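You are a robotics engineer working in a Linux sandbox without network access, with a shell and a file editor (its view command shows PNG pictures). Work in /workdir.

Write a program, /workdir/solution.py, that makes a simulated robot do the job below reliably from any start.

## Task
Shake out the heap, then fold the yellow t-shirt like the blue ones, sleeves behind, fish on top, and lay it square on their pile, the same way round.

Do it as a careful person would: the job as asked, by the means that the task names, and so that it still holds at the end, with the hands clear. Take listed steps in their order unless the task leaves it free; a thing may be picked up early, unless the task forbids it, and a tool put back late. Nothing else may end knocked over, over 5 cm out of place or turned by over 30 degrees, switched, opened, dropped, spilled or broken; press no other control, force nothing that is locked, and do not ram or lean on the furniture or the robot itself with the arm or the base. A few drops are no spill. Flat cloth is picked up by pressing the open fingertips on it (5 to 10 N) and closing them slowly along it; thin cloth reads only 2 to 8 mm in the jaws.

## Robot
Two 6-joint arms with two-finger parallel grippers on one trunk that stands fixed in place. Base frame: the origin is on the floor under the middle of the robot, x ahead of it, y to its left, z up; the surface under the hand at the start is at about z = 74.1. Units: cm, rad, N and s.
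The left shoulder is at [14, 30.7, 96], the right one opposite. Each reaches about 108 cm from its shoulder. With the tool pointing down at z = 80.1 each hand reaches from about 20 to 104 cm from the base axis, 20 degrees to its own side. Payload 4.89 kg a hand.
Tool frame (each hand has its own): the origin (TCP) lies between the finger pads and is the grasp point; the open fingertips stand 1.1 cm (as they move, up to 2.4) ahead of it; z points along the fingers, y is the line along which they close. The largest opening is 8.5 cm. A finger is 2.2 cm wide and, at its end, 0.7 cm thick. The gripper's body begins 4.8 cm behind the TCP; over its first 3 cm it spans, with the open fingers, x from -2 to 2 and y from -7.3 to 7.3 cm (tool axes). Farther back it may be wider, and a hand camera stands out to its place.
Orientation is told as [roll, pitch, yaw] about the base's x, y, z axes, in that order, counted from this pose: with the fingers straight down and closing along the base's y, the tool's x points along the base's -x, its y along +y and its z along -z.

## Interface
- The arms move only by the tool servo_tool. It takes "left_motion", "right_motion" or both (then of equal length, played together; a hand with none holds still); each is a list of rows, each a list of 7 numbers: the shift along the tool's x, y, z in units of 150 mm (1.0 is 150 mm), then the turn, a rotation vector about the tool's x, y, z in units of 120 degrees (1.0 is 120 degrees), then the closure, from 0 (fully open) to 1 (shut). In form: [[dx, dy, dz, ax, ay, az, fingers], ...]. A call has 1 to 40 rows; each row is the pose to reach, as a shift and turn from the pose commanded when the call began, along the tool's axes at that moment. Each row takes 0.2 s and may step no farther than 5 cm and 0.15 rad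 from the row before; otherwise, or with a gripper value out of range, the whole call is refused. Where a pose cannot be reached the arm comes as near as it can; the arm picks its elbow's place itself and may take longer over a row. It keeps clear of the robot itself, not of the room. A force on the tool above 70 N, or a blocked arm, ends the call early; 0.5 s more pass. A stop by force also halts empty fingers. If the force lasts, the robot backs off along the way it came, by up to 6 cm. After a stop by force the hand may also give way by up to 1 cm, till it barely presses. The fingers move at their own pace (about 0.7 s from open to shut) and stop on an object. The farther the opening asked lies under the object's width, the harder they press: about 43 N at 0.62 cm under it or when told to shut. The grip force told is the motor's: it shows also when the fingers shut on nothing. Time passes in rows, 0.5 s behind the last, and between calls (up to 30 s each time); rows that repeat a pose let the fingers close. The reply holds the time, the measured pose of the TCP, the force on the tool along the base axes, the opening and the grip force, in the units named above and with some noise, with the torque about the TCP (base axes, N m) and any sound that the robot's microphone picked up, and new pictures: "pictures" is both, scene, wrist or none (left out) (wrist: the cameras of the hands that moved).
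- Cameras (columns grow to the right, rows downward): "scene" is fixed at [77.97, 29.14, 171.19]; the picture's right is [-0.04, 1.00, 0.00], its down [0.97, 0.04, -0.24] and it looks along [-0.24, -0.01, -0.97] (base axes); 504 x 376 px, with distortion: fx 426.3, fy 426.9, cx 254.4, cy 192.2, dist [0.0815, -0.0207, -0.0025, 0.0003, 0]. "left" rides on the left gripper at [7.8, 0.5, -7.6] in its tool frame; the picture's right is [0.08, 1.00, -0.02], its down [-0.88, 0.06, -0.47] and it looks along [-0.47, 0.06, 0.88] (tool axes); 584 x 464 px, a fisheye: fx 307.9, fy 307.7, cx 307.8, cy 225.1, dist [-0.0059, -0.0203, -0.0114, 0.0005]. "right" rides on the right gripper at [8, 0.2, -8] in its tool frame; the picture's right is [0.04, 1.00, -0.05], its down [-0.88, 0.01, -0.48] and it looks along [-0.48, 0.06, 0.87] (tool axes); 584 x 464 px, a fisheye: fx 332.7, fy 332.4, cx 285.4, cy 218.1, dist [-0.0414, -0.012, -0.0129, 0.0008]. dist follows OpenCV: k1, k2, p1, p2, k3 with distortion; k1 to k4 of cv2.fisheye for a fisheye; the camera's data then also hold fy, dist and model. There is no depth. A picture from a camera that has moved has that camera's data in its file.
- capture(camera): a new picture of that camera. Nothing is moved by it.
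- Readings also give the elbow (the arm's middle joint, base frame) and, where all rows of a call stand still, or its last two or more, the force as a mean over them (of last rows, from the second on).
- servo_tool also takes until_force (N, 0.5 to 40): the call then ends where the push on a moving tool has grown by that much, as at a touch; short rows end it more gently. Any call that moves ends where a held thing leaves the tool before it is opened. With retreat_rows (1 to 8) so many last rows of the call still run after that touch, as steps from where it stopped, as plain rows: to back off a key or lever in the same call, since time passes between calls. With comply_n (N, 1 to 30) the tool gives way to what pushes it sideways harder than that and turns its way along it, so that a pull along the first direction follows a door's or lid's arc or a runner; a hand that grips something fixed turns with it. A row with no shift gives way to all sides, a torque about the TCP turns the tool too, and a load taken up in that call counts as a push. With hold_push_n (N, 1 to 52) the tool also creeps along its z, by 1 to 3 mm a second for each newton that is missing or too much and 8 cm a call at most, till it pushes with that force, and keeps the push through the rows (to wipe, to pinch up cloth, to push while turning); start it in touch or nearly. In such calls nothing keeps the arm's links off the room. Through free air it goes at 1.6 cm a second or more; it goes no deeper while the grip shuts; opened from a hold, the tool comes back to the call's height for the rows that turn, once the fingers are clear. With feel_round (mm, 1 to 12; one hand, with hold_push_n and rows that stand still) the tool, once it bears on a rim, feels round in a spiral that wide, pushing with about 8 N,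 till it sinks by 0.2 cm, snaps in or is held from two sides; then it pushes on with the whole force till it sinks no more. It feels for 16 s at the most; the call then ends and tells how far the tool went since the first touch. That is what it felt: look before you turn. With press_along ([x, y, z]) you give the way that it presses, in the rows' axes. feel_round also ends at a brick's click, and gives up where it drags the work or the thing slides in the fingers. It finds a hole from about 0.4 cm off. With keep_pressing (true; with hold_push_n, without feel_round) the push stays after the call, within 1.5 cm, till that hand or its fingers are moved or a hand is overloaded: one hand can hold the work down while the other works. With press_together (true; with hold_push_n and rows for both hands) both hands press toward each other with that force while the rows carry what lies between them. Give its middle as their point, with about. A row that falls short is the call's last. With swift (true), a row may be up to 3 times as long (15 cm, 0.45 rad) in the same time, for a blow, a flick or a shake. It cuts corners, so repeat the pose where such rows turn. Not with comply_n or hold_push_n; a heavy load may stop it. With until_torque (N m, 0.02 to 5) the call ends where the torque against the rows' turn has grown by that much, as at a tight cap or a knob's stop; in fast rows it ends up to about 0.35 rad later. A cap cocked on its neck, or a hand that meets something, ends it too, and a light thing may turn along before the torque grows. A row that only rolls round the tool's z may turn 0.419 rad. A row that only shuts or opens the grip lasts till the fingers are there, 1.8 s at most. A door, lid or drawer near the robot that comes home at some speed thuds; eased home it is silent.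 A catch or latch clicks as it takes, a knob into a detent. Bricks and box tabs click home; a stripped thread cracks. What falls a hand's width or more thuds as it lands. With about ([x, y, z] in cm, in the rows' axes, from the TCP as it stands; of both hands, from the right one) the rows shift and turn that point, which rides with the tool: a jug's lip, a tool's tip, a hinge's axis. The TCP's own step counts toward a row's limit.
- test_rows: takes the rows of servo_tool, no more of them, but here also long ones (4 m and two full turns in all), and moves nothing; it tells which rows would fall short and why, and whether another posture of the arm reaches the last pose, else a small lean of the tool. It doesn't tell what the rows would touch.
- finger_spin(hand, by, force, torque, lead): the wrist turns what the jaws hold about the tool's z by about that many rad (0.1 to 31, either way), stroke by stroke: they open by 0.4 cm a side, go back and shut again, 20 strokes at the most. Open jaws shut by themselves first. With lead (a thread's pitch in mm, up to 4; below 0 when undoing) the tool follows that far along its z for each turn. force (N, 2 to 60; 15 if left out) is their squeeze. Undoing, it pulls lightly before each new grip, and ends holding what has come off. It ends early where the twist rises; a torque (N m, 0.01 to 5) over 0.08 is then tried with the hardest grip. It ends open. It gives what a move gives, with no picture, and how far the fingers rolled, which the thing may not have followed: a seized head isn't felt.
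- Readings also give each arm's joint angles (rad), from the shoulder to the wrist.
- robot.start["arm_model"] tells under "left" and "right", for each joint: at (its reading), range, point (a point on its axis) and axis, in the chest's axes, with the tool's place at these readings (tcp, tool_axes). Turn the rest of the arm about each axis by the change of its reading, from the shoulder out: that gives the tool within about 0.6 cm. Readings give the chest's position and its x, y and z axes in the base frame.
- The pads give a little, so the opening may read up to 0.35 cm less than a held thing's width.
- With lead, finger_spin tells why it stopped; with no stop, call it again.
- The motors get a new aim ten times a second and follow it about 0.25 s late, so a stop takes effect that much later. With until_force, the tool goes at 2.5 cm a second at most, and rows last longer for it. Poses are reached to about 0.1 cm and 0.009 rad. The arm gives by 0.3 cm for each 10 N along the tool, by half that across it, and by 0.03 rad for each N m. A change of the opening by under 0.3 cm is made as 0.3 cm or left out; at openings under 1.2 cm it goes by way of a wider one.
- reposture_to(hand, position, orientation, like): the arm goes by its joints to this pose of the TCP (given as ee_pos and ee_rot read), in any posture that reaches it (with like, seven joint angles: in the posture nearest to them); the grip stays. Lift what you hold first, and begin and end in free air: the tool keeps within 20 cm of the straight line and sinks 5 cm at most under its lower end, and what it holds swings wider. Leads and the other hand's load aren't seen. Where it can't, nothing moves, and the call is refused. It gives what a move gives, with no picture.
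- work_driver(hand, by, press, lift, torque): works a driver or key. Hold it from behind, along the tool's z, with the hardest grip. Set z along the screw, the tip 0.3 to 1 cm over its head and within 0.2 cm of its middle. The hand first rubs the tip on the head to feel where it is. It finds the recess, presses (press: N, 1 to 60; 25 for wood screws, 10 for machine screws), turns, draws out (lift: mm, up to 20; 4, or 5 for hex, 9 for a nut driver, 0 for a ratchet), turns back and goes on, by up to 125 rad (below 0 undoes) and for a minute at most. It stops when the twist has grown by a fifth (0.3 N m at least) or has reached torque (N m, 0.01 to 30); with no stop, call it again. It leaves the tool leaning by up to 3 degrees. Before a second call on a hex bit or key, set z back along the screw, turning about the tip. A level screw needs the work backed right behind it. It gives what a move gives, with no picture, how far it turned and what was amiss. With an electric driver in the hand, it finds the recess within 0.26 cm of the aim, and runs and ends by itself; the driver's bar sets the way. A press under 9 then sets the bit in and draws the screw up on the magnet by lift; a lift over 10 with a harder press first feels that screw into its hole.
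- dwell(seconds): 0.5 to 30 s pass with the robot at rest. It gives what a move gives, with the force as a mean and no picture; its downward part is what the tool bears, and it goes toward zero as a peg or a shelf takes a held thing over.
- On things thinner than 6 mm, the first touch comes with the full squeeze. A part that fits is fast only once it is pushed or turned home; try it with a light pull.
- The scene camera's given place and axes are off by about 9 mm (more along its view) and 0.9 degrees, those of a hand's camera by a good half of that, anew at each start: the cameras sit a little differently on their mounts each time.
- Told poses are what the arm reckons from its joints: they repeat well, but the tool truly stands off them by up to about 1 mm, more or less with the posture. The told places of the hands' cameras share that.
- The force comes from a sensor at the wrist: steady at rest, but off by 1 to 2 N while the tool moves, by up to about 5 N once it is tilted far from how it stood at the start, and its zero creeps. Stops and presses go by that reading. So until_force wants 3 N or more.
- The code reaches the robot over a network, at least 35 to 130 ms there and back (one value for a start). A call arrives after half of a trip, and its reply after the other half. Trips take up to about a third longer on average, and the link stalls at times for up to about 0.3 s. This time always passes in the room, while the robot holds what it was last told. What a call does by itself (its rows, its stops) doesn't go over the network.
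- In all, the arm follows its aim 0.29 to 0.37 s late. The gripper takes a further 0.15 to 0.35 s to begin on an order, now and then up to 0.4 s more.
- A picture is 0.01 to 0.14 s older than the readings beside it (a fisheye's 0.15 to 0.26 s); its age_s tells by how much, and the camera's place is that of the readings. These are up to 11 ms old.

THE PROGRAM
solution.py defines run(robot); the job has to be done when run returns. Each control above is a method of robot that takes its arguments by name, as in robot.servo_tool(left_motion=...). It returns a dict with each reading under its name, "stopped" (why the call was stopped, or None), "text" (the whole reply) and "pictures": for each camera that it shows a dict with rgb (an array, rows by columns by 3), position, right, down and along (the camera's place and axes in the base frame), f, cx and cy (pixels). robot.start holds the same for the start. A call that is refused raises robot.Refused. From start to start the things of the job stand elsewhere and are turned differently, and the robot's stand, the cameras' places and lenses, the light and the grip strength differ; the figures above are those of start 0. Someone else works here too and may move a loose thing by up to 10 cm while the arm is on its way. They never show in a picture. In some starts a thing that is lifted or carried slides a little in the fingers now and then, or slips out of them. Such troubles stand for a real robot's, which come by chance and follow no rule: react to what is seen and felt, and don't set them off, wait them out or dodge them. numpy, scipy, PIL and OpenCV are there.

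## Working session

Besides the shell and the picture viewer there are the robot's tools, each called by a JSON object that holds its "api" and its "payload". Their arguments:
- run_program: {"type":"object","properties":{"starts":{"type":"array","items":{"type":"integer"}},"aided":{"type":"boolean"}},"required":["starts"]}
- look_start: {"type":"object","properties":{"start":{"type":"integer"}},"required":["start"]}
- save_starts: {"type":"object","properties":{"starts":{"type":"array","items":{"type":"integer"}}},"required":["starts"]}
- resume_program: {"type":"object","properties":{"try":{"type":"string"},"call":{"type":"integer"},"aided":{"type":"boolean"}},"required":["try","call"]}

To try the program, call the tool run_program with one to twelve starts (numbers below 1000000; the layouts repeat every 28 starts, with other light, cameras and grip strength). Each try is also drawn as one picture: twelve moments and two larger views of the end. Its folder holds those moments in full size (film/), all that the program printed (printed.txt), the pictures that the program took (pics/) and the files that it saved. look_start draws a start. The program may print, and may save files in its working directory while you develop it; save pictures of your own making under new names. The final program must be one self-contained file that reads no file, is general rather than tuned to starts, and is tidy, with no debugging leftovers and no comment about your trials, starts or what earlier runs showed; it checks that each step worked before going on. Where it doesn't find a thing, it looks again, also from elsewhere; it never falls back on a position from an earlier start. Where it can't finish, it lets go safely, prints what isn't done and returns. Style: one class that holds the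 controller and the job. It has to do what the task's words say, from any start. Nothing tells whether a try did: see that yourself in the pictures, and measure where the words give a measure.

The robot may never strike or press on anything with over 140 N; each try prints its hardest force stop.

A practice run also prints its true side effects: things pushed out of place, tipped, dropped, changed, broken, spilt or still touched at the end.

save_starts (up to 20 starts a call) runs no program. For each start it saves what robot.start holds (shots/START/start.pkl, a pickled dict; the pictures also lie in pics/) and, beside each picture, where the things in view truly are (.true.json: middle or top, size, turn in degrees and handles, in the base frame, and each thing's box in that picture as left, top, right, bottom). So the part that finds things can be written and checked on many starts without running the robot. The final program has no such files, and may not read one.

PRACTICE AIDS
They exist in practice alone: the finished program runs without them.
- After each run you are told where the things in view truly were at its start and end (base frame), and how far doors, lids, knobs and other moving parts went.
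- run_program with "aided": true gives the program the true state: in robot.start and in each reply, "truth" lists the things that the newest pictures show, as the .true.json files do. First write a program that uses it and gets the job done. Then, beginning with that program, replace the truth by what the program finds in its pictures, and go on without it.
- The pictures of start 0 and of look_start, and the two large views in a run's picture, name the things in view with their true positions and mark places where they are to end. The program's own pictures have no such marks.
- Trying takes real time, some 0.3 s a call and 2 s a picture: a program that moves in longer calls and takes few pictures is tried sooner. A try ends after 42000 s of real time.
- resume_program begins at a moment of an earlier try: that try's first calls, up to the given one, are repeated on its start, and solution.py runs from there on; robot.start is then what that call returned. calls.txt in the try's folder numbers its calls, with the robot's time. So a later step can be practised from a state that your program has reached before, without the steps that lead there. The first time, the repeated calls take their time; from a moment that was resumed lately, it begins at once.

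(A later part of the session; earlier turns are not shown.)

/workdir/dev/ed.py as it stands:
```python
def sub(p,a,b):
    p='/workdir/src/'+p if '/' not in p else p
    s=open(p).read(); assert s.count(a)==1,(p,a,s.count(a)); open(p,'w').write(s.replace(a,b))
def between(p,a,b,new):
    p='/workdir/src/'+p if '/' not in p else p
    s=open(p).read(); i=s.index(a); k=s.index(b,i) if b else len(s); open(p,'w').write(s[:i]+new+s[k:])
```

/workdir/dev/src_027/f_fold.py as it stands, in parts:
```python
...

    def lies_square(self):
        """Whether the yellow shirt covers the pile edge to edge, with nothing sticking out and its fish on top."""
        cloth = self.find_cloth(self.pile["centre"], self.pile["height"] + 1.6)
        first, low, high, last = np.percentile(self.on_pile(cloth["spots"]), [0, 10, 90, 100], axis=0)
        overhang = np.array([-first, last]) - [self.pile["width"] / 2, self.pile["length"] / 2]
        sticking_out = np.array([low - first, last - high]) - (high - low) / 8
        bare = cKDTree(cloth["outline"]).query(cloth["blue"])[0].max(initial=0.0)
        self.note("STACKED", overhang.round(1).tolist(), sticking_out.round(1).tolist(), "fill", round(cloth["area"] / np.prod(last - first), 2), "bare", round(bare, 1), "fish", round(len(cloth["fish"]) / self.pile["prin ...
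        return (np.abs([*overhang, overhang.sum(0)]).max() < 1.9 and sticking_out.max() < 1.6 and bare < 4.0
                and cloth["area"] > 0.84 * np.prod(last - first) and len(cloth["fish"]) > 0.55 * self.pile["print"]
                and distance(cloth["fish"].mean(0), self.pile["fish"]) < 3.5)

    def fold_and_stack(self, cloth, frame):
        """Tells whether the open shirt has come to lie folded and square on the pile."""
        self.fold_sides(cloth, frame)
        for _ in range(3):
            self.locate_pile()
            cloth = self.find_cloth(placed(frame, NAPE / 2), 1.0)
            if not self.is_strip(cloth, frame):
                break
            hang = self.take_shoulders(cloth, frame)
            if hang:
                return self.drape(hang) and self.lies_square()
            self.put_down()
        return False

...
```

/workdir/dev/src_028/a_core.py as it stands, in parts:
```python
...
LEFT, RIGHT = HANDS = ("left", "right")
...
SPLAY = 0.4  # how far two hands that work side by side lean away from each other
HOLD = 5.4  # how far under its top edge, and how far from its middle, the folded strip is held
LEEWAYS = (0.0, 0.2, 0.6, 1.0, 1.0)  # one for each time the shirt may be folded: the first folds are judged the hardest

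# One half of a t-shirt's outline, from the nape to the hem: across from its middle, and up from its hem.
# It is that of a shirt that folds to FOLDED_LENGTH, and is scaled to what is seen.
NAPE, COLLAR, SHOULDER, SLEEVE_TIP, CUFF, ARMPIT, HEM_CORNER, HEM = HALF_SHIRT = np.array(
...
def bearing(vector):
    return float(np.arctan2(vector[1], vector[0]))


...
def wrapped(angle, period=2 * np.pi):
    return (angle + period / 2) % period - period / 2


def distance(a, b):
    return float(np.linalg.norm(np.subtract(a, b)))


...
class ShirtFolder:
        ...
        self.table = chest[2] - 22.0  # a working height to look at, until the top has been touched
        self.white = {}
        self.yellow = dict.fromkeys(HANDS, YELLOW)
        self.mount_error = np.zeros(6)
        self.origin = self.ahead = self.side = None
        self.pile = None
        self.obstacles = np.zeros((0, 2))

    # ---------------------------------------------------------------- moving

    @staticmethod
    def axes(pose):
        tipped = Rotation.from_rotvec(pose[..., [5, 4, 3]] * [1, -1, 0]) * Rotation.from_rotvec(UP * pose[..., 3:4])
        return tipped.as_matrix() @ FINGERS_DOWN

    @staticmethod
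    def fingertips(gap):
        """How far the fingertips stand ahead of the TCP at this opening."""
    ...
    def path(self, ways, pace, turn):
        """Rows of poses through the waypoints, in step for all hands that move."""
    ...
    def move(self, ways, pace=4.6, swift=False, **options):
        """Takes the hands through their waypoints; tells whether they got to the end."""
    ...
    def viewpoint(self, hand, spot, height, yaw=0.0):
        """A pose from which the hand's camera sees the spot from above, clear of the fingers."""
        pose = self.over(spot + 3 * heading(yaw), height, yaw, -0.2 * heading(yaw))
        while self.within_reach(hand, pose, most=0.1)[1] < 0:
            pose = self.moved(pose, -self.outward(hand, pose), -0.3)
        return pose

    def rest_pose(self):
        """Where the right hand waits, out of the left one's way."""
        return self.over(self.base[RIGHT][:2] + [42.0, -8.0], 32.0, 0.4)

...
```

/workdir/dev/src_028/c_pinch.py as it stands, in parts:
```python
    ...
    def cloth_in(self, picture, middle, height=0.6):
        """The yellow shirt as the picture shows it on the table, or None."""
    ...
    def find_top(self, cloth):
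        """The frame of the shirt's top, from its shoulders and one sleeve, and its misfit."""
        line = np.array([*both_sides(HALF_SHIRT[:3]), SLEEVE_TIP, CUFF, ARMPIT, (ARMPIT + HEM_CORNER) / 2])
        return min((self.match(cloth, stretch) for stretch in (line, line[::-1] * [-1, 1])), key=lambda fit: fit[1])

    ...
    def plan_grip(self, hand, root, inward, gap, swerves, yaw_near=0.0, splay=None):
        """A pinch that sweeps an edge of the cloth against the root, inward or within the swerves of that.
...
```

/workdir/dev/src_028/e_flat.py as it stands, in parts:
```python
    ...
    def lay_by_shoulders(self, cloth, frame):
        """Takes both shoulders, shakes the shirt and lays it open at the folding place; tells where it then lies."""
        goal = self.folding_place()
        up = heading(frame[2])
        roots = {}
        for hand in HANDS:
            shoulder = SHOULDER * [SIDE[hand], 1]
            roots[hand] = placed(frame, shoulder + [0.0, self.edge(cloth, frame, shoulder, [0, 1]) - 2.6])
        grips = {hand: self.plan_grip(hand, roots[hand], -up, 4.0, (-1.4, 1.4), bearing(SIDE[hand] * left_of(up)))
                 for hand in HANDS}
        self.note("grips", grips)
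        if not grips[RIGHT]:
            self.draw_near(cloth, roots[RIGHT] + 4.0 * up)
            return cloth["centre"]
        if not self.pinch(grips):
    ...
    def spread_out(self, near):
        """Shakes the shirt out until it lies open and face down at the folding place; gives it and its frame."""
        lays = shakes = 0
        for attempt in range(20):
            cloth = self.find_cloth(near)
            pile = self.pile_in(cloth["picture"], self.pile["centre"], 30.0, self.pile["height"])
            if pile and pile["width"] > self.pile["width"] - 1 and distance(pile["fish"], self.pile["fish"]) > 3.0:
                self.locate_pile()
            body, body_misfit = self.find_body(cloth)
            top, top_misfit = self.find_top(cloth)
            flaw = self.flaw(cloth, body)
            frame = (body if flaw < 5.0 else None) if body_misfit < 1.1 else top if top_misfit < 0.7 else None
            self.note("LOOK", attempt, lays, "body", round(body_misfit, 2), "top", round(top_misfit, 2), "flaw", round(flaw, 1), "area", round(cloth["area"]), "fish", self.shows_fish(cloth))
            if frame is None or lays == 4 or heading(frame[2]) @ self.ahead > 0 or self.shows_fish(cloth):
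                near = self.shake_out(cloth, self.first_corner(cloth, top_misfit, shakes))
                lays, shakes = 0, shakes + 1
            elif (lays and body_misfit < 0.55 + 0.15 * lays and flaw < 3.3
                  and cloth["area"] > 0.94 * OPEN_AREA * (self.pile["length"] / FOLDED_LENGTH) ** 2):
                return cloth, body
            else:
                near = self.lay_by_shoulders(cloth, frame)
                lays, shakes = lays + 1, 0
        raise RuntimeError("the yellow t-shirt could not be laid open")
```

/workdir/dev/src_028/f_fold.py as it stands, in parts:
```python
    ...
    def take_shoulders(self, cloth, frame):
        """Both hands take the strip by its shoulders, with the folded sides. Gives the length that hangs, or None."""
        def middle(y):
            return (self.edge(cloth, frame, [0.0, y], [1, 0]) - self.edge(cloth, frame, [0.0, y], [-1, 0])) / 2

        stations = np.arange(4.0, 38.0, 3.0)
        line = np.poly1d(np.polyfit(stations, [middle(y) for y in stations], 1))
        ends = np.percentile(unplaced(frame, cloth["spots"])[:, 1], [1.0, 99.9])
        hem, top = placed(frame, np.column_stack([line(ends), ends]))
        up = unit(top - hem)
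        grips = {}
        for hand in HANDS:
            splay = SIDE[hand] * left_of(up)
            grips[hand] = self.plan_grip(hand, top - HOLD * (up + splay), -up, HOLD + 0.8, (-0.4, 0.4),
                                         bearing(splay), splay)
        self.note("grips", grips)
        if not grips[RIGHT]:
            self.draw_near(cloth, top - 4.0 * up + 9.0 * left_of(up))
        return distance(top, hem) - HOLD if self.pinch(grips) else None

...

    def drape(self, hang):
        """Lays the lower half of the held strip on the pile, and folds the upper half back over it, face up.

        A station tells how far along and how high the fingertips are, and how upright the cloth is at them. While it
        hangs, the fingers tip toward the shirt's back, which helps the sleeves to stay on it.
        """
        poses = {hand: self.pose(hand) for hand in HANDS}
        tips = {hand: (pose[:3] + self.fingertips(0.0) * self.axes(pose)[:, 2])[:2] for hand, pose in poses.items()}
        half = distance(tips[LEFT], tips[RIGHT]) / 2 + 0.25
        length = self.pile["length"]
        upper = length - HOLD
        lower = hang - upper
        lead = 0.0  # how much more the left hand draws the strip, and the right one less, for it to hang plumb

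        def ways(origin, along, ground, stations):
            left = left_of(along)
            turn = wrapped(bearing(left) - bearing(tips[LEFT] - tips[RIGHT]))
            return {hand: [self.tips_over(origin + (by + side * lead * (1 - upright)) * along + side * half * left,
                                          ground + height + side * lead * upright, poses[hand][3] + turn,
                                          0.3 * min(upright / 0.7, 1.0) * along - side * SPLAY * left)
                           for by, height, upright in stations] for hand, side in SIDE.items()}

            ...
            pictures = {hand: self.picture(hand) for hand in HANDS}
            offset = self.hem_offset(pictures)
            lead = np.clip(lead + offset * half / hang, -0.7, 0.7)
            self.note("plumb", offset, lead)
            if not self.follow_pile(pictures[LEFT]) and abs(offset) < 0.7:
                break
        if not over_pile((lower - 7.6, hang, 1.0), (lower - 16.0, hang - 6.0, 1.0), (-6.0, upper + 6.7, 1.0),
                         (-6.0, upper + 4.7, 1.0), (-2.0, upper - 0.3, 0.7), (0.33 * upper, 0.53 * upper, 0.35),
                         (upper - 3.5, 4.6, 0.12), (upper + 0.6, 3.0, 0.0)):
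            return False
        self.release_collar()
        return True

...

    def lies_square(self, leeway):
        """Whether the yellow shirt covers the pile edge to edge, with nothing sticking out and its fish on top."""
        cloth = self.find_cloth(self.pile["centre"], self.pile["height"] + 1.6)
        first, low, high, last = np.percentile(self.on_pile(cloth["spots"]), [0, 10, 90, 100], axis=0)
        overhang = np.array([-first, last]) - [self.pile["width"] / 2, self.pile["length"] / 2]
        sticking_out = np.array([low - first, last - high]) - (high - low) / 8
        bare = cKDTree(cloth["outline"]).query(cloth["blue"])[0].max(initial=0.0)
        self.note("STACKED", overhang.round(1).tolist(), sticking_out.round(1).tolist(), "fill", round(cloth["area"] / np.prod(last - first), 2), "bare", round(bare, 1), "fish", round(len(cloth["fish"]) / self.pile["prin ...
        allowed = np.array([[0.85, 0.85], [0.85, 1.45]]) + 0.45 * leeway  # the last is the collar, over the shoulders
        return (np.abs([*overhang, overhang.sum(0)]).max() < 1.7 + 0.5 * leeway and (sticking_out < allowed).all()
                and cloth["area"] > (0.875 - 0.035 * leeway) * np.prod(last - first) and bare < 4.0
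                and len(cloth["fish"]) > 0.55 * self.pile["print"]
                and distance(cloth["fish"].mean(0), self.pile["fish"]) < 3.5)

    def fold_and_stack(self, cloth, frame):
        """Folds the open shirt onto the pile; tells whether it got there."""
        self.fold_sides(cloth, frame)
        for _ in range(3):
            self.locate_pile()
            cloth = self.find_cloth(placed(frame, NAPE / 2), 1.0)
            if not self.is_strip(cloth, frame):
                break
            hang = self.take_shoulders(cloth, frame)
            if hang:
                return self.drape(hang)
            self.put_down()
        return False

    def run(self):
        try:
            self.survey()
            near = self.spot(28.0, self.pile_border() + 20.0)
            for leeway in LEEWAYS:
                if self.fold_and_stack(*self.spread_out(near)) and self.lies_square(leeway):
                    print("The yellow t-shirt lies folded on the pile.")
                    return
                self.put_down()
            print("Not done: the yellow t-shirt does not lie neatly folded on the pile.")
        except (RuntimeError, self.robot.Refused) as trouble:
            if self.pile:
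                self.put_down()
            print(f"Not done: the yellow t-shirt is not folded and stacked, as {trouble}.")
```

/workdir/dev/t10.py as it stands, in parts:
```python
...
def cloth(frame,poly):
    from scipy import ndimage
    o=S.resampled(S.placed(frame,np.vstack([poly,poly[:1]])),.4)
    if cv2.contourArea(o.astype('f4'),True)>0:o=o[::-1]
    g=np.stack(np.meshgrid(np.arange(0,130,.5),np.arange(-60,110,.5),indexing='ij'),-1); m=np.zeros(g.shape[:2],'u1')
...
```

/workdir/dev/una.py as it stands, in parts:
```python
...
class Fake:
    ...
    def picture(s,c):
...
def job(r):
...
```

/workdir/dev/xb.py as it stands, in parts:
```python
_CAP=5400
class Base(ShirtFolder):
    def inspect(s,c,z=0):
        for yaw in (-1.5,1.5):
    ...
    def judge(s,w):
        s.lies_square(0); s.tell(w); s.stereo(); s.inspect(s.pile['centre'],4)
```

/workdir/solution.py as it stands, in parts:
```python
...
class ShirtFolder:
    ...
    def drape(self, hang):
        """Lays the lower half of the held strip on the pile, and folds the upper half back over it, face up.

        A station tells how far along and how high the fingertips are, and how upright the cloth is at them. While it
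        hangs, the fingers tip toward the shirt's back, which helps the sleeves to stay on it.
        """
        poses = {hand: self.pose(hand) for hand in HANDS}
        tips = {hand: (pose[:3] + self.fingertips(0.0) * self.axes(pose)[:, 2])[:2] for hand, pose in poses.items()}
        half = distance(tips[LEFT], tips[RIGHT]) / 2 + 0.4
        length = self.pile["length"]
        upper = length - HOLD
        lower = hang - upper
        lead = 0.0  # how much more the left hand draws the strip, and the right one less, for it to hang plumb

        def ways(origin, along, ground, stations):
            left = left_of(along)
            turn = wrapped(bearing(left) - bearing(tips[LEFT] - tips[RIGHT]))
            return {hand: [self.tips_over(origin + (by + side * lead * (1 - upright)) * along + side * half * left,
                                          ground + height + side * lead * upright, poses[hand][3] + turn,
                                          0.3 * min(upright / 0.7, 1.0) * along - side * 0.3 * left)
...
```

View /workdir/v/u82.png

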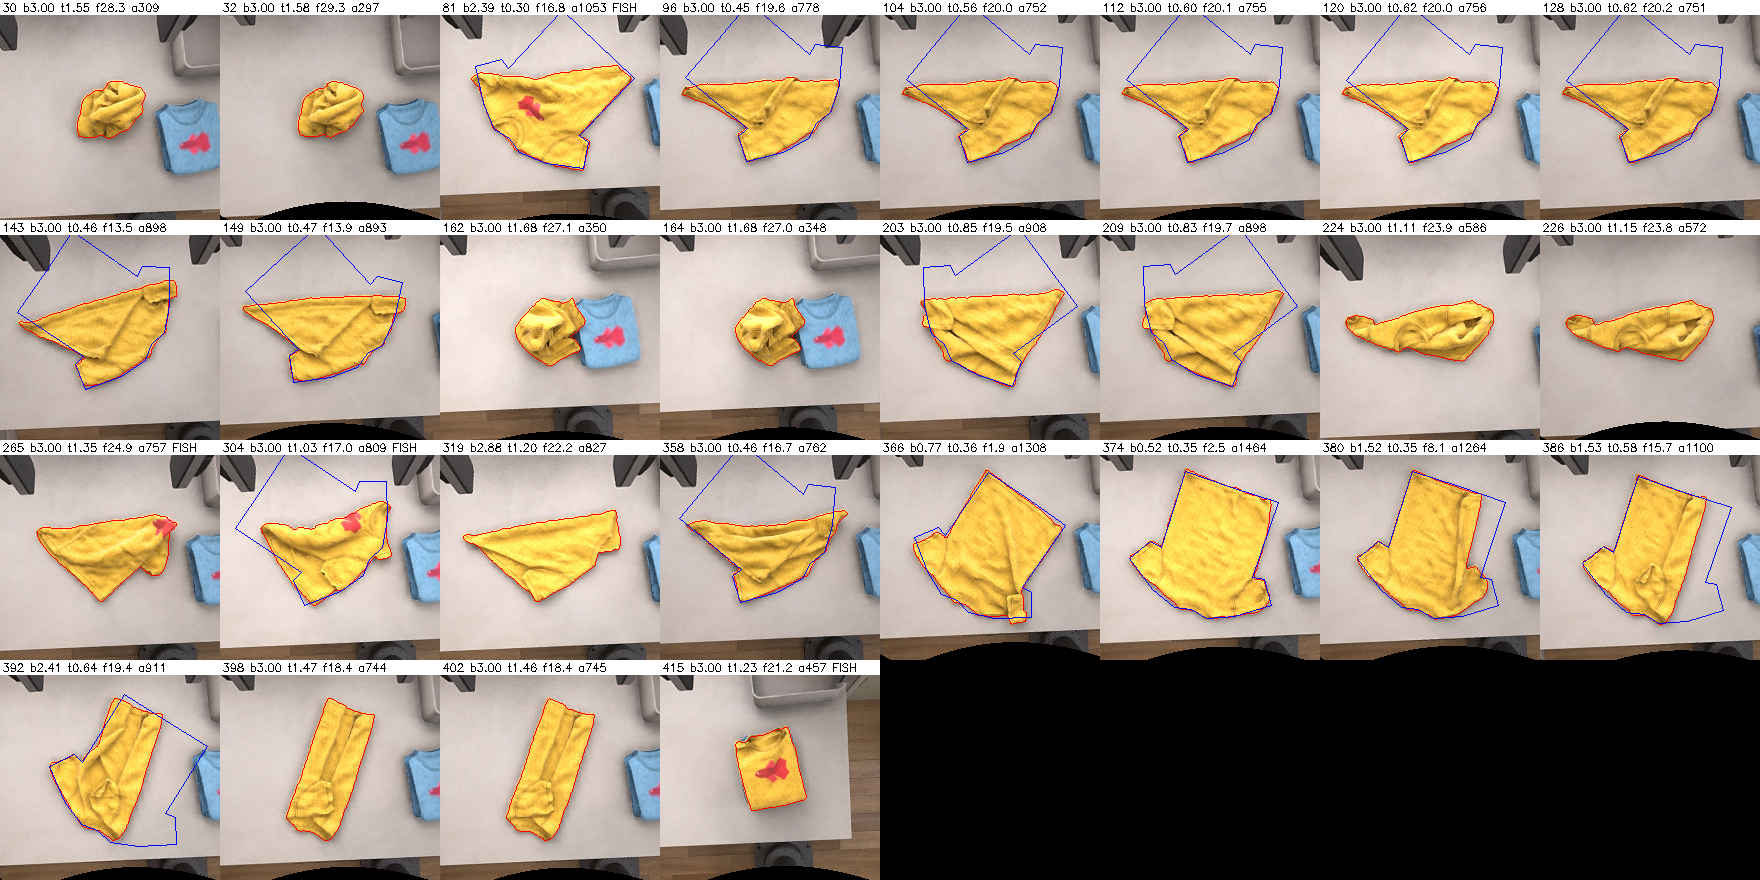

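View /workdir/v/a.png

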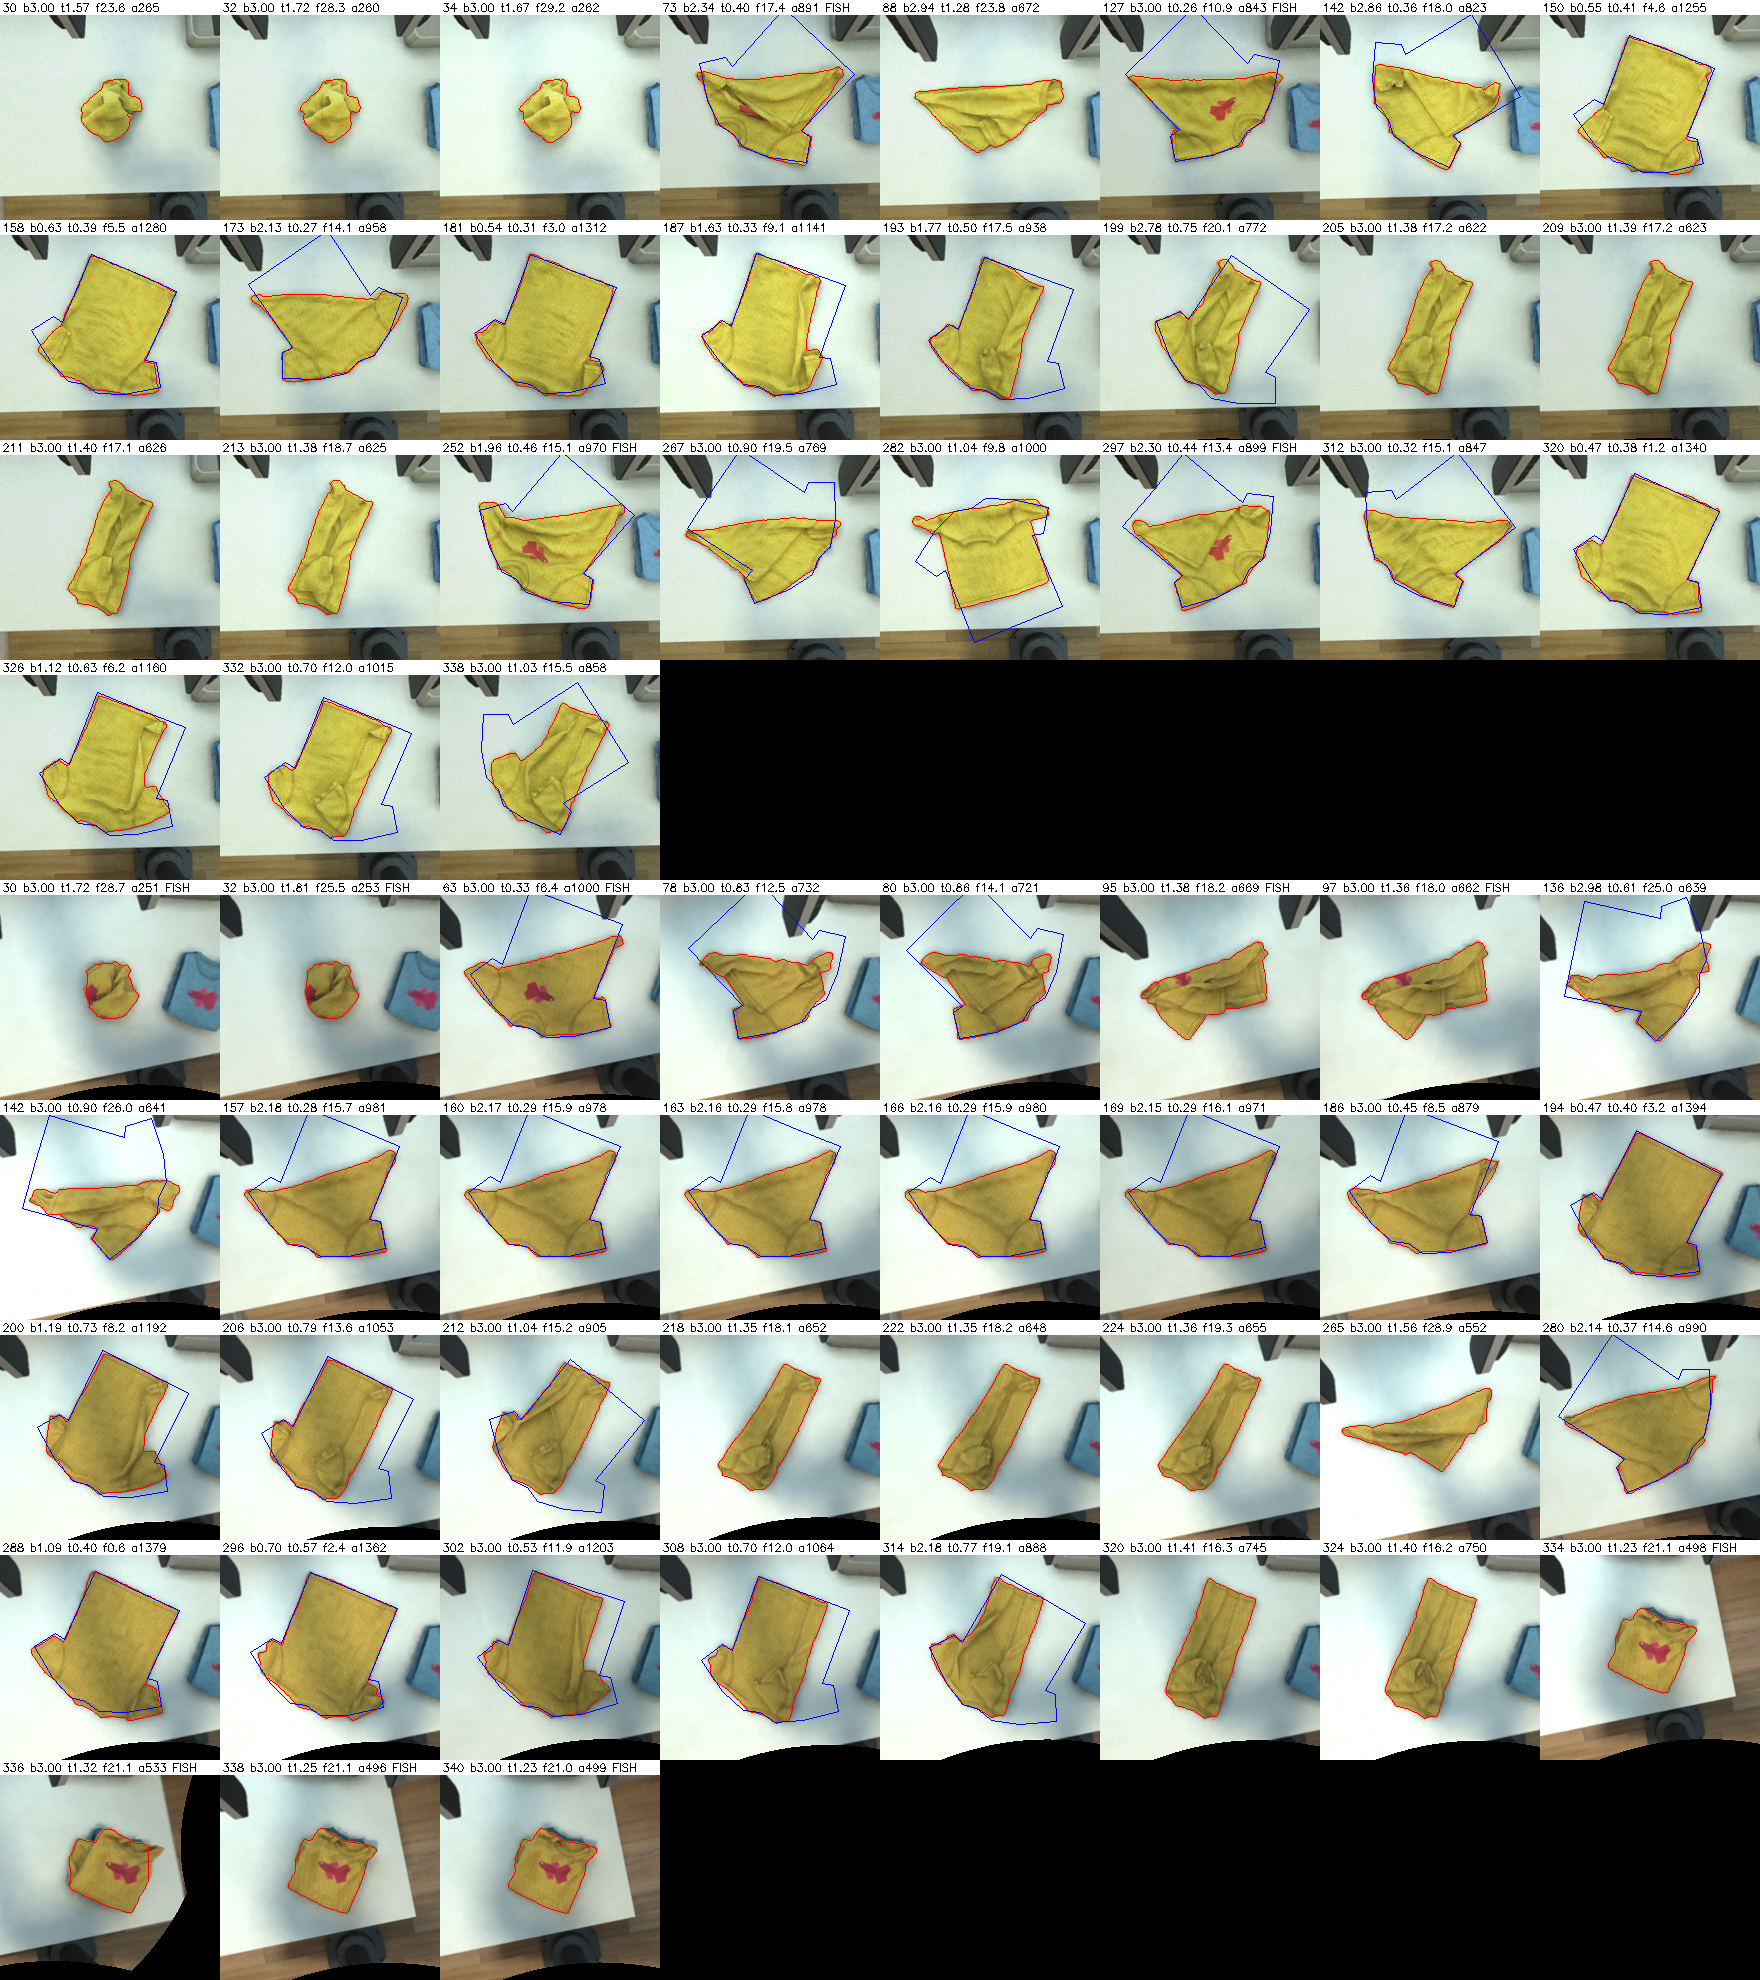

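```bash
cd /workdir && grep -A14 "^\[96\]" runs/028_start82/far.txt | cut -c1-620; sed -n 155,166p runs/028_start83/calls.txt | tr '\n' ';'; tail -4 runs/028_start83/far.txt | cut -c1-620; cat > /tmp/k.py <<'EOF'
import sys; sys.path.insert(0,'/workdir/dev')
from una import *
import fake
np.set_printoptions(precision=2,suppress=True)
for r,c in(('028_start82',96),('028_start83',157),('028_start83',160),('028_start83',186)):
    f,j,looks=job(r); p=f.picture(c); cl=j.cloth_in(p,np.array(p['position'][:2])); fr=j.find_top(cl)[0]
    k=fake.Fake(int(r[9:])); j.robot=k; j.reading=k.start; j.note=lambda *a:print([(g['root'],round(float(g['yaw']),2),g['lean'],round(float(S.wrapped(S.bearing(g['sweep'])-fr[2]-np.pi)),1)) for g in a[1].values()]) if a[0]=='grips' else 0
    j.move({'right':j.rest_pose(),'left':j.viewpoint('left',cl['centre'],44,S.bearing(j.ahead))}); j.lay_by_shoulders(cl,fr); print(r,c,k.warn,j.base)
EOF
python3 /tmp/k.py
```

```text
[96] pic#33 left find_cloth<spread_out None
LOOK 2 0 body 3.0 top 0.45 flaw 19.7 area 779 fish False
grips {'left': {'root': array([59.32454804, 47.6350548 ]), 'sweep': array([0.64127793, 0.76730869]), 'gap': 4.0, 'yaw': -0.6961625753298758, 'lean': array([ 0., -0.]), 'ground': np.float64(0.0)}, 'right': {'root': array([80.65560634, 28.89987378]), 'sweep': array([-0.20242879,  0.97929698]), 'gap': 4.0, 'yaw': 3.345430078259918, 'lean': array([0.58757819, 0.12145727]), 'ground': np.float64(0.0)}}
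[97] pinch<lay_by_shoulders rows=26 t=191.1 real=6 | l [58.0, 46.0, 85.0] Fz 0.0 gap 4.0001 | r [79.9, 26.6, 85.2] Fz 0.0 gap 4.0001 
[98] pinch<lay_by_shoulders rows=13 t=194.5 real=6 | l [59.2, 47.5, 78.5] Fz 0.0 gap 0.0 | r [79.4, 28.5, 78.7] Fz 0.0 gap 0.2 
[99] set_jaws<put_down rows=1 t=196.2 real=6 | l [59.2, 47.5, 78.5] Fz 0.0 gap 5.1 
[100] put_down<lay_by_shoulders rows=4 t=197.7 real=6 | l [59.1, 47.4, 96.5] Fz 0.0 gap 5.1 
[101] set_jaws<put_down rows=1 t=199.2 real=6 | r [79.4, 28.5, 78.7] Fz 0.0 gap 5.1 
[102] put_down<lay_by_shoulders rows=4 t=200.7 real=6 | r [77.1, 27.8, 96.5] Fz 0.0 gap 5.1 
[103] find_cloth<spread_out rows=25 t=206.5 real=6 | l [73.9, 49.8, 118.5] Fz 0.0 gap 8.5 | r [48.0, -50.0, 106.5] Fz 0.0 gap 8.5 
[104] pic#34 left find_cloth<spread_out None
LOOK 3 1 body 3.0 top 0.57 flaw 20.0 area 754 fish False
grips {'left': {'root': array([59.76362682, 48.62808221]), 'sweep': array([0.63558859, 0.77202794]), 'gap': 4.0, 'yaw': -0.6887706781613958, 'lean': array([ 0., -0.]), 'ground': np.float64(0.0)}, 'right': {'root': array([80.52066546, 29.41524851]), 'sweep': array([-0.39973646,  0.91663011]), 'gap': 4.0, 'yaw': 3.5528219754283983, 'lean': array([0.50414656, 0.21985505]), 'ground': np.float64(0.0)}}
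[105] pinch<lay_by_shoulders rows=27 t=213.9 real=7 | l [58.4, 47.0, 85.0] Fz 0.0 gap 4.0001 | r [80.3, 27.0, 85.2] Fz 0.0 gap 4.0001 
[106] pinch<lay_by_shoulders rows=13 t=217.3 real=7 | l [59.7, 48.5, 78.5] Fz 0.0 gap 0.0 | r [79.4, 28.8, 78.7] Fz 0.0 gap 0.2 
155 323.3 s servo_tool;156 328.3 s servo_tool;157 328.4 s capture;158 334.4 s servo_tool;159 340.1 s servo_tool;160 340.2 s capture;161 346.9 s servo_tool;162 352.7 s servo_tool;163 352.8 s capture;164 359.4 s servo_tool;165 365.2 s servo_tool;166 365.3 s capture;grips {'left': {'root': array([52.35093807, 80.82963869]), 'sweep': array([ 0.92647777, -0.37634949]), 'gap': 4.0, 'yaw': -1.956649250419257, 'lean': array([0., 0.]), 'ground': np.float64(0.0)}, 'right': {'root': array([41.61516015, 54.8900291 ]), 'sweep': array([ 0.92647777, -0.37634949]), 'gap': 4.0, 'yaw': 1.1849434031705361, 'lean': array([0.20699222, 0.50956277]), 'ground': np.float64(0.0)}}
[158] pinch<lay_by_shoulders rows=25 t=334.4 real=9 | l [50.4, 81.6, 85.2] Fz 0.0 gap 4.0001 | r [39.2, 54.6, 85.4] Fz 0.0 gap 4.0001 
[159] pinch<lay_by_shoulders rows=13 t=340.1 real=9 | l [52.2, 80.9, 78.7] Fz 0.0 gap 0.2 | r [41.0, 53.8, 78.9] Fz 0.0 gap 0.2 
first -8.0 [82.59397775 40.66409601  2.69159265  1.01002773]
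[(array([59.35, 47.71]), -0.7, array([ 0., -0.]), 0.0), (array([80.54, 28.85]), 3.45, array([0.52, 0.16]), 1.0)]
028_start82 96 [] {'left': array([ 6.  , 41.99, 95.98]), 'right': array([  6.  , -42.01,  95.98])}
[(array([52.26, 80.86]), -1.96, array([0., 0.]), 0.0), (array([41.53, 54.91]), 1.19, array([0.21, 0.51]), 0.0)]
028_start83 157 [('pinch<lay_by_shoulders', {'shoulder': 0.4}), ('pinch<lay_by_shoulders', {'shoulder': -0.4}), ('lay_by_shoulders<<module>', {'shoulder': 2.9}), ('let_go<lay_by_shoulders', {'shoulder': 4.3})] {'left': array([ 5.99, 41.99, 96.01]), 'right': array([  5.99, -42.01,  96.01])}
[(array([52.33, 80.83]), -1.96, array([0., 0.]), 0.0), (array([41.47, 54.92]), 1.18, array([0.21, 0.51]), 0.0)]
028_start83 160 [('pinch<lay_by_shoulders', {'shoulder': 0.3}), ('pinch<lay_by_shoulders', {'shoulder': -0.5}), ('lay_by_shoulders<<module>', {'shoulder': 2.9}), ('let_go<lay_by_shoulders', {'shoulder': 4.3})] {'left': array([ 5.99, 41.99, 96.01]), 'right': array([  5.99, -42.01,  96.01])}
[(array([53.35, 81.72]), -1.93, array([0., 0.]), 0.0), (array([44.  , 55.36]), 1.21, array([0.21, 0.56]), 0.0)]
028_start83 186 [('pinch<lay_by_shoulders', {'shoulder': 2.3}), ('pinch<lay_by_shoulders', {'shoulder': 1.8}), ('lay_by_shoulders<<module>', {'shoulder': 5.0}), ('let_go<lay_by_shoulders', {'shoulder': 4.3})] {'left': array([ 5.99, 41.99, 96.01]), 'right': array([  5.99, -42.01,  96.01])}
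```

```bash
cd /workdir && python3 dev/story.py 'runs/020_*' | grep -E "runs|L[1-4] " | cut -c1-48 | tr '\n' ' ' | sed 's/runs/\nruns/g; s/VARIANT 0.. touch ....//g'; cat > /tmp/e.py <<'EOF'
import sys; sys.path.insert(0,'/workdir/dev')
from ed import *
between('a_core.py','HOLD = 5.4','\n# One half','''HOLDS = {LEFT: 6.0, RIGHT: 4.4}  # how far under its top the folded strip is held; the side folded last begins lower
PATIENCE = 2400.0  # for so many seconds a shirt that isn't neat is folded anew
''')
sub('f_fold.py','''self.plan_grip(hand, top - HOLD * (up + splay), -up, HOLD + 0.8, (-0.4, 0.4),
                                         bearing(splay), splay)''','''self.plan_grip(hand, top - hold * up - 5.3 * splay, -up, hold + 0.8, (-0.4, 0.4),
                                         bearing(splay), splay)''')
sub('f_fold.py','''        for hand in HANDS:
            splay =''','''        for hand, hold in HOLDS.items():
            splay =''')
sub('f_fold.py','Gives the length that hangs, or None.','Gives its length, or None.')
sub('f_fold.py','distance(top, hem) - HOLD if','distance(top, hem) if')
sub('f_fold.py','def drape(self, hang):','def drape(self, strip_length):')
sub('f_fold.py','''/ 2 + 0.25
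        length = self.pile["length"]
        upper = length - HOLD
        lower = hang - upper
''','''/ 2 + 0.4
        length, hold = self.pile["length"], np.mean([*HOLDS.values()])
        hang, upper, lower = strip_length - hold, length - hold, strip_length - length
''')
sub('f_fold.py','side * SPLAY * left)','side * (SPLAY - 0.1) * left)')
sub('f_fold.py','upper + 0.6, 3.0','upper + 0.4, 3.0')
sub('f_fold.py','''            hang = self.take_shoulders(cloth, frame)
            if hang:
                return self.drape(hang)''','''            length = self.take_shoulders(cloth, frame)
            if length:
                return self.drape(length)''')
sub('a_core.py','''    # ---------------------------------------------------------------- moving
''','''    def patience_spent(self):
        return (self.reading["time"] - self.robot.start["time"]) / PATIENCE

    # ---------------------------------------------------------------- moving
''')
sub('f_fold.py','def lies_square(self, leeway):','def lies_square(self):')
sub('f_fold.py','''        """Whether the yellow shirt covers the pile edge to edge, with nothing sticking out and its fish on top."""
''','''        """Whether the yellow shirt covers the pile edge to edge, with nothing sticking out and its fish on top.

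        While there is time to do better, it has to keep well within the measures of a neat fold.
        """
        leeway = min(self.patience_spent(), 1.0) ** 2
''')
between('f_fold.py','        allowed = np.array','                and len(cloth["fish"]) > 0.55','''        allowed = np.array([[0.85, 0.85], [0.85, 1.4]]) + 0.6 * leeway  # the last is the collar, over the shoulders
        return (np.abs([*overhang, overhang.sum(0)]).max() < 1.7 + 0.7 * leeway and (sticking_out < allowed).all()
                and cloth["area"] > (0.88 - 0.05 * leeway) * np.prod(last - first) and bare < 4.0
''')
sub('f_fold.py','for leeway in LEEWAYS:','while self.patience_spent() < 1.0:')
sub('f_fold.py','self.lies_square(leeway)','self.lies_square()')
sub('e_flat.py','for attempt in range(20):','while self.patience_spent() < 1.3:')
sub('e_flat.py','"LOOK", attempt,','"LOOK", shakes,')
sub('e_flat.py','''            frame = (body if flaw < 5.0 else None) if body_misfit < 1.1 else top if top_misfit < 0.7 else None
''','''            if body_misfit < 1.1:
                frame = body if flaw < (5.0 if lays < 2 else 3.3) else None
            else:
                frame = top if top_misfit < 0.7 and lays < 2 else None
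''')
EOF
python3 /tmp/e.py; sed -i 's/lies_square(0)/lies_square()/' dev/xb.py; grep -n "pat" dev/x*.py | head -5
```

```text
runs/020_start29 0.3 touch 4.15    @134 L1 b0.4 t0.33 f2.4 a1392 turn turn turn t 
runs/020_start30 0.5 touch 4.20    @96 L1 b0.5 t0.62 f5.1 a1365 s52    @119 L1 b0.43 t0.28 f1.0 a1420 turn turn turn  
runs/020_start32 0.3 touch 4.27    @147 L1 b0.48 t0.37 f1.2 a1414 turn turn turn    @275 L1 b0.43 t0.31 f1.5 a1452 turn turn turn  
runs/020_start34 0.3 touch 4.20    @172 L1 b0.45 t0.37 f1.4 a1483 turn turn turn  
runs/020_start35 0.3 touch 4.21    @79 L1 b0.34 t0.26 f2.2 a1427 FISH s50 [91]put   @208 L1 b0.59 t0.41 f2.0 a1406 turn turn turn  
runs/020_start36 0.5 touch 4.23    @96 L1 b0.44 t0.72 f4.7 a1334    @104 L2 b0.43 t0.42 f2.7 a1387 turn turn turn    @223 L1 b1.0 t0.39 f1.1 a1401    @231 L2 b0.64 t0.49 f1.4 a1407 turn turn turn  
runs/020_start37 0.3 touch 4.24    @86 L1 b1.46 t0.51 f2.2 a1255 FISH s50 [98]put   @167 L1 b0.7 t0.31 f1.9 a1365 turn turn turn t 
runs/020_start39 0.5 touch 4.12    @86 L1 b0.85 t0.73 f3.5 a1265    @94 L2 b0.91 t0.5 f1.7 a1325    @102 L3 b0.92 t0.51 f1.7 a1307 turn turn turn    @217 L1 b0.43 t0.31 f1.7 a1354 turn turn turn  
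runs/020_start40 0.5 touch 4.16    @86 L1 b0.73 t0.31 f1.9 a1391    @94 L2 b0.84 t0.34 f2.1 a1361 turn turn turn t 
runs/020_start47 0.3 touch 4.25    @111 L1 b0.63 t0.33 f1.7 a1408 turn turn turn  
runs/020_start50 0.5 touch 4.22    @106 L1 b0.53 t0.38 f2.3 a1408 turn turn turn  
runs/020_start52 0.5 touch 4.22    @86 L1 b0.99 t0.51 f1.2 a1340    @94 L2 b0.91 t0.53 f1.6 a1327    @102 L3 b0.67 t0.48 f1.5 a1342 turn turn turn  
```

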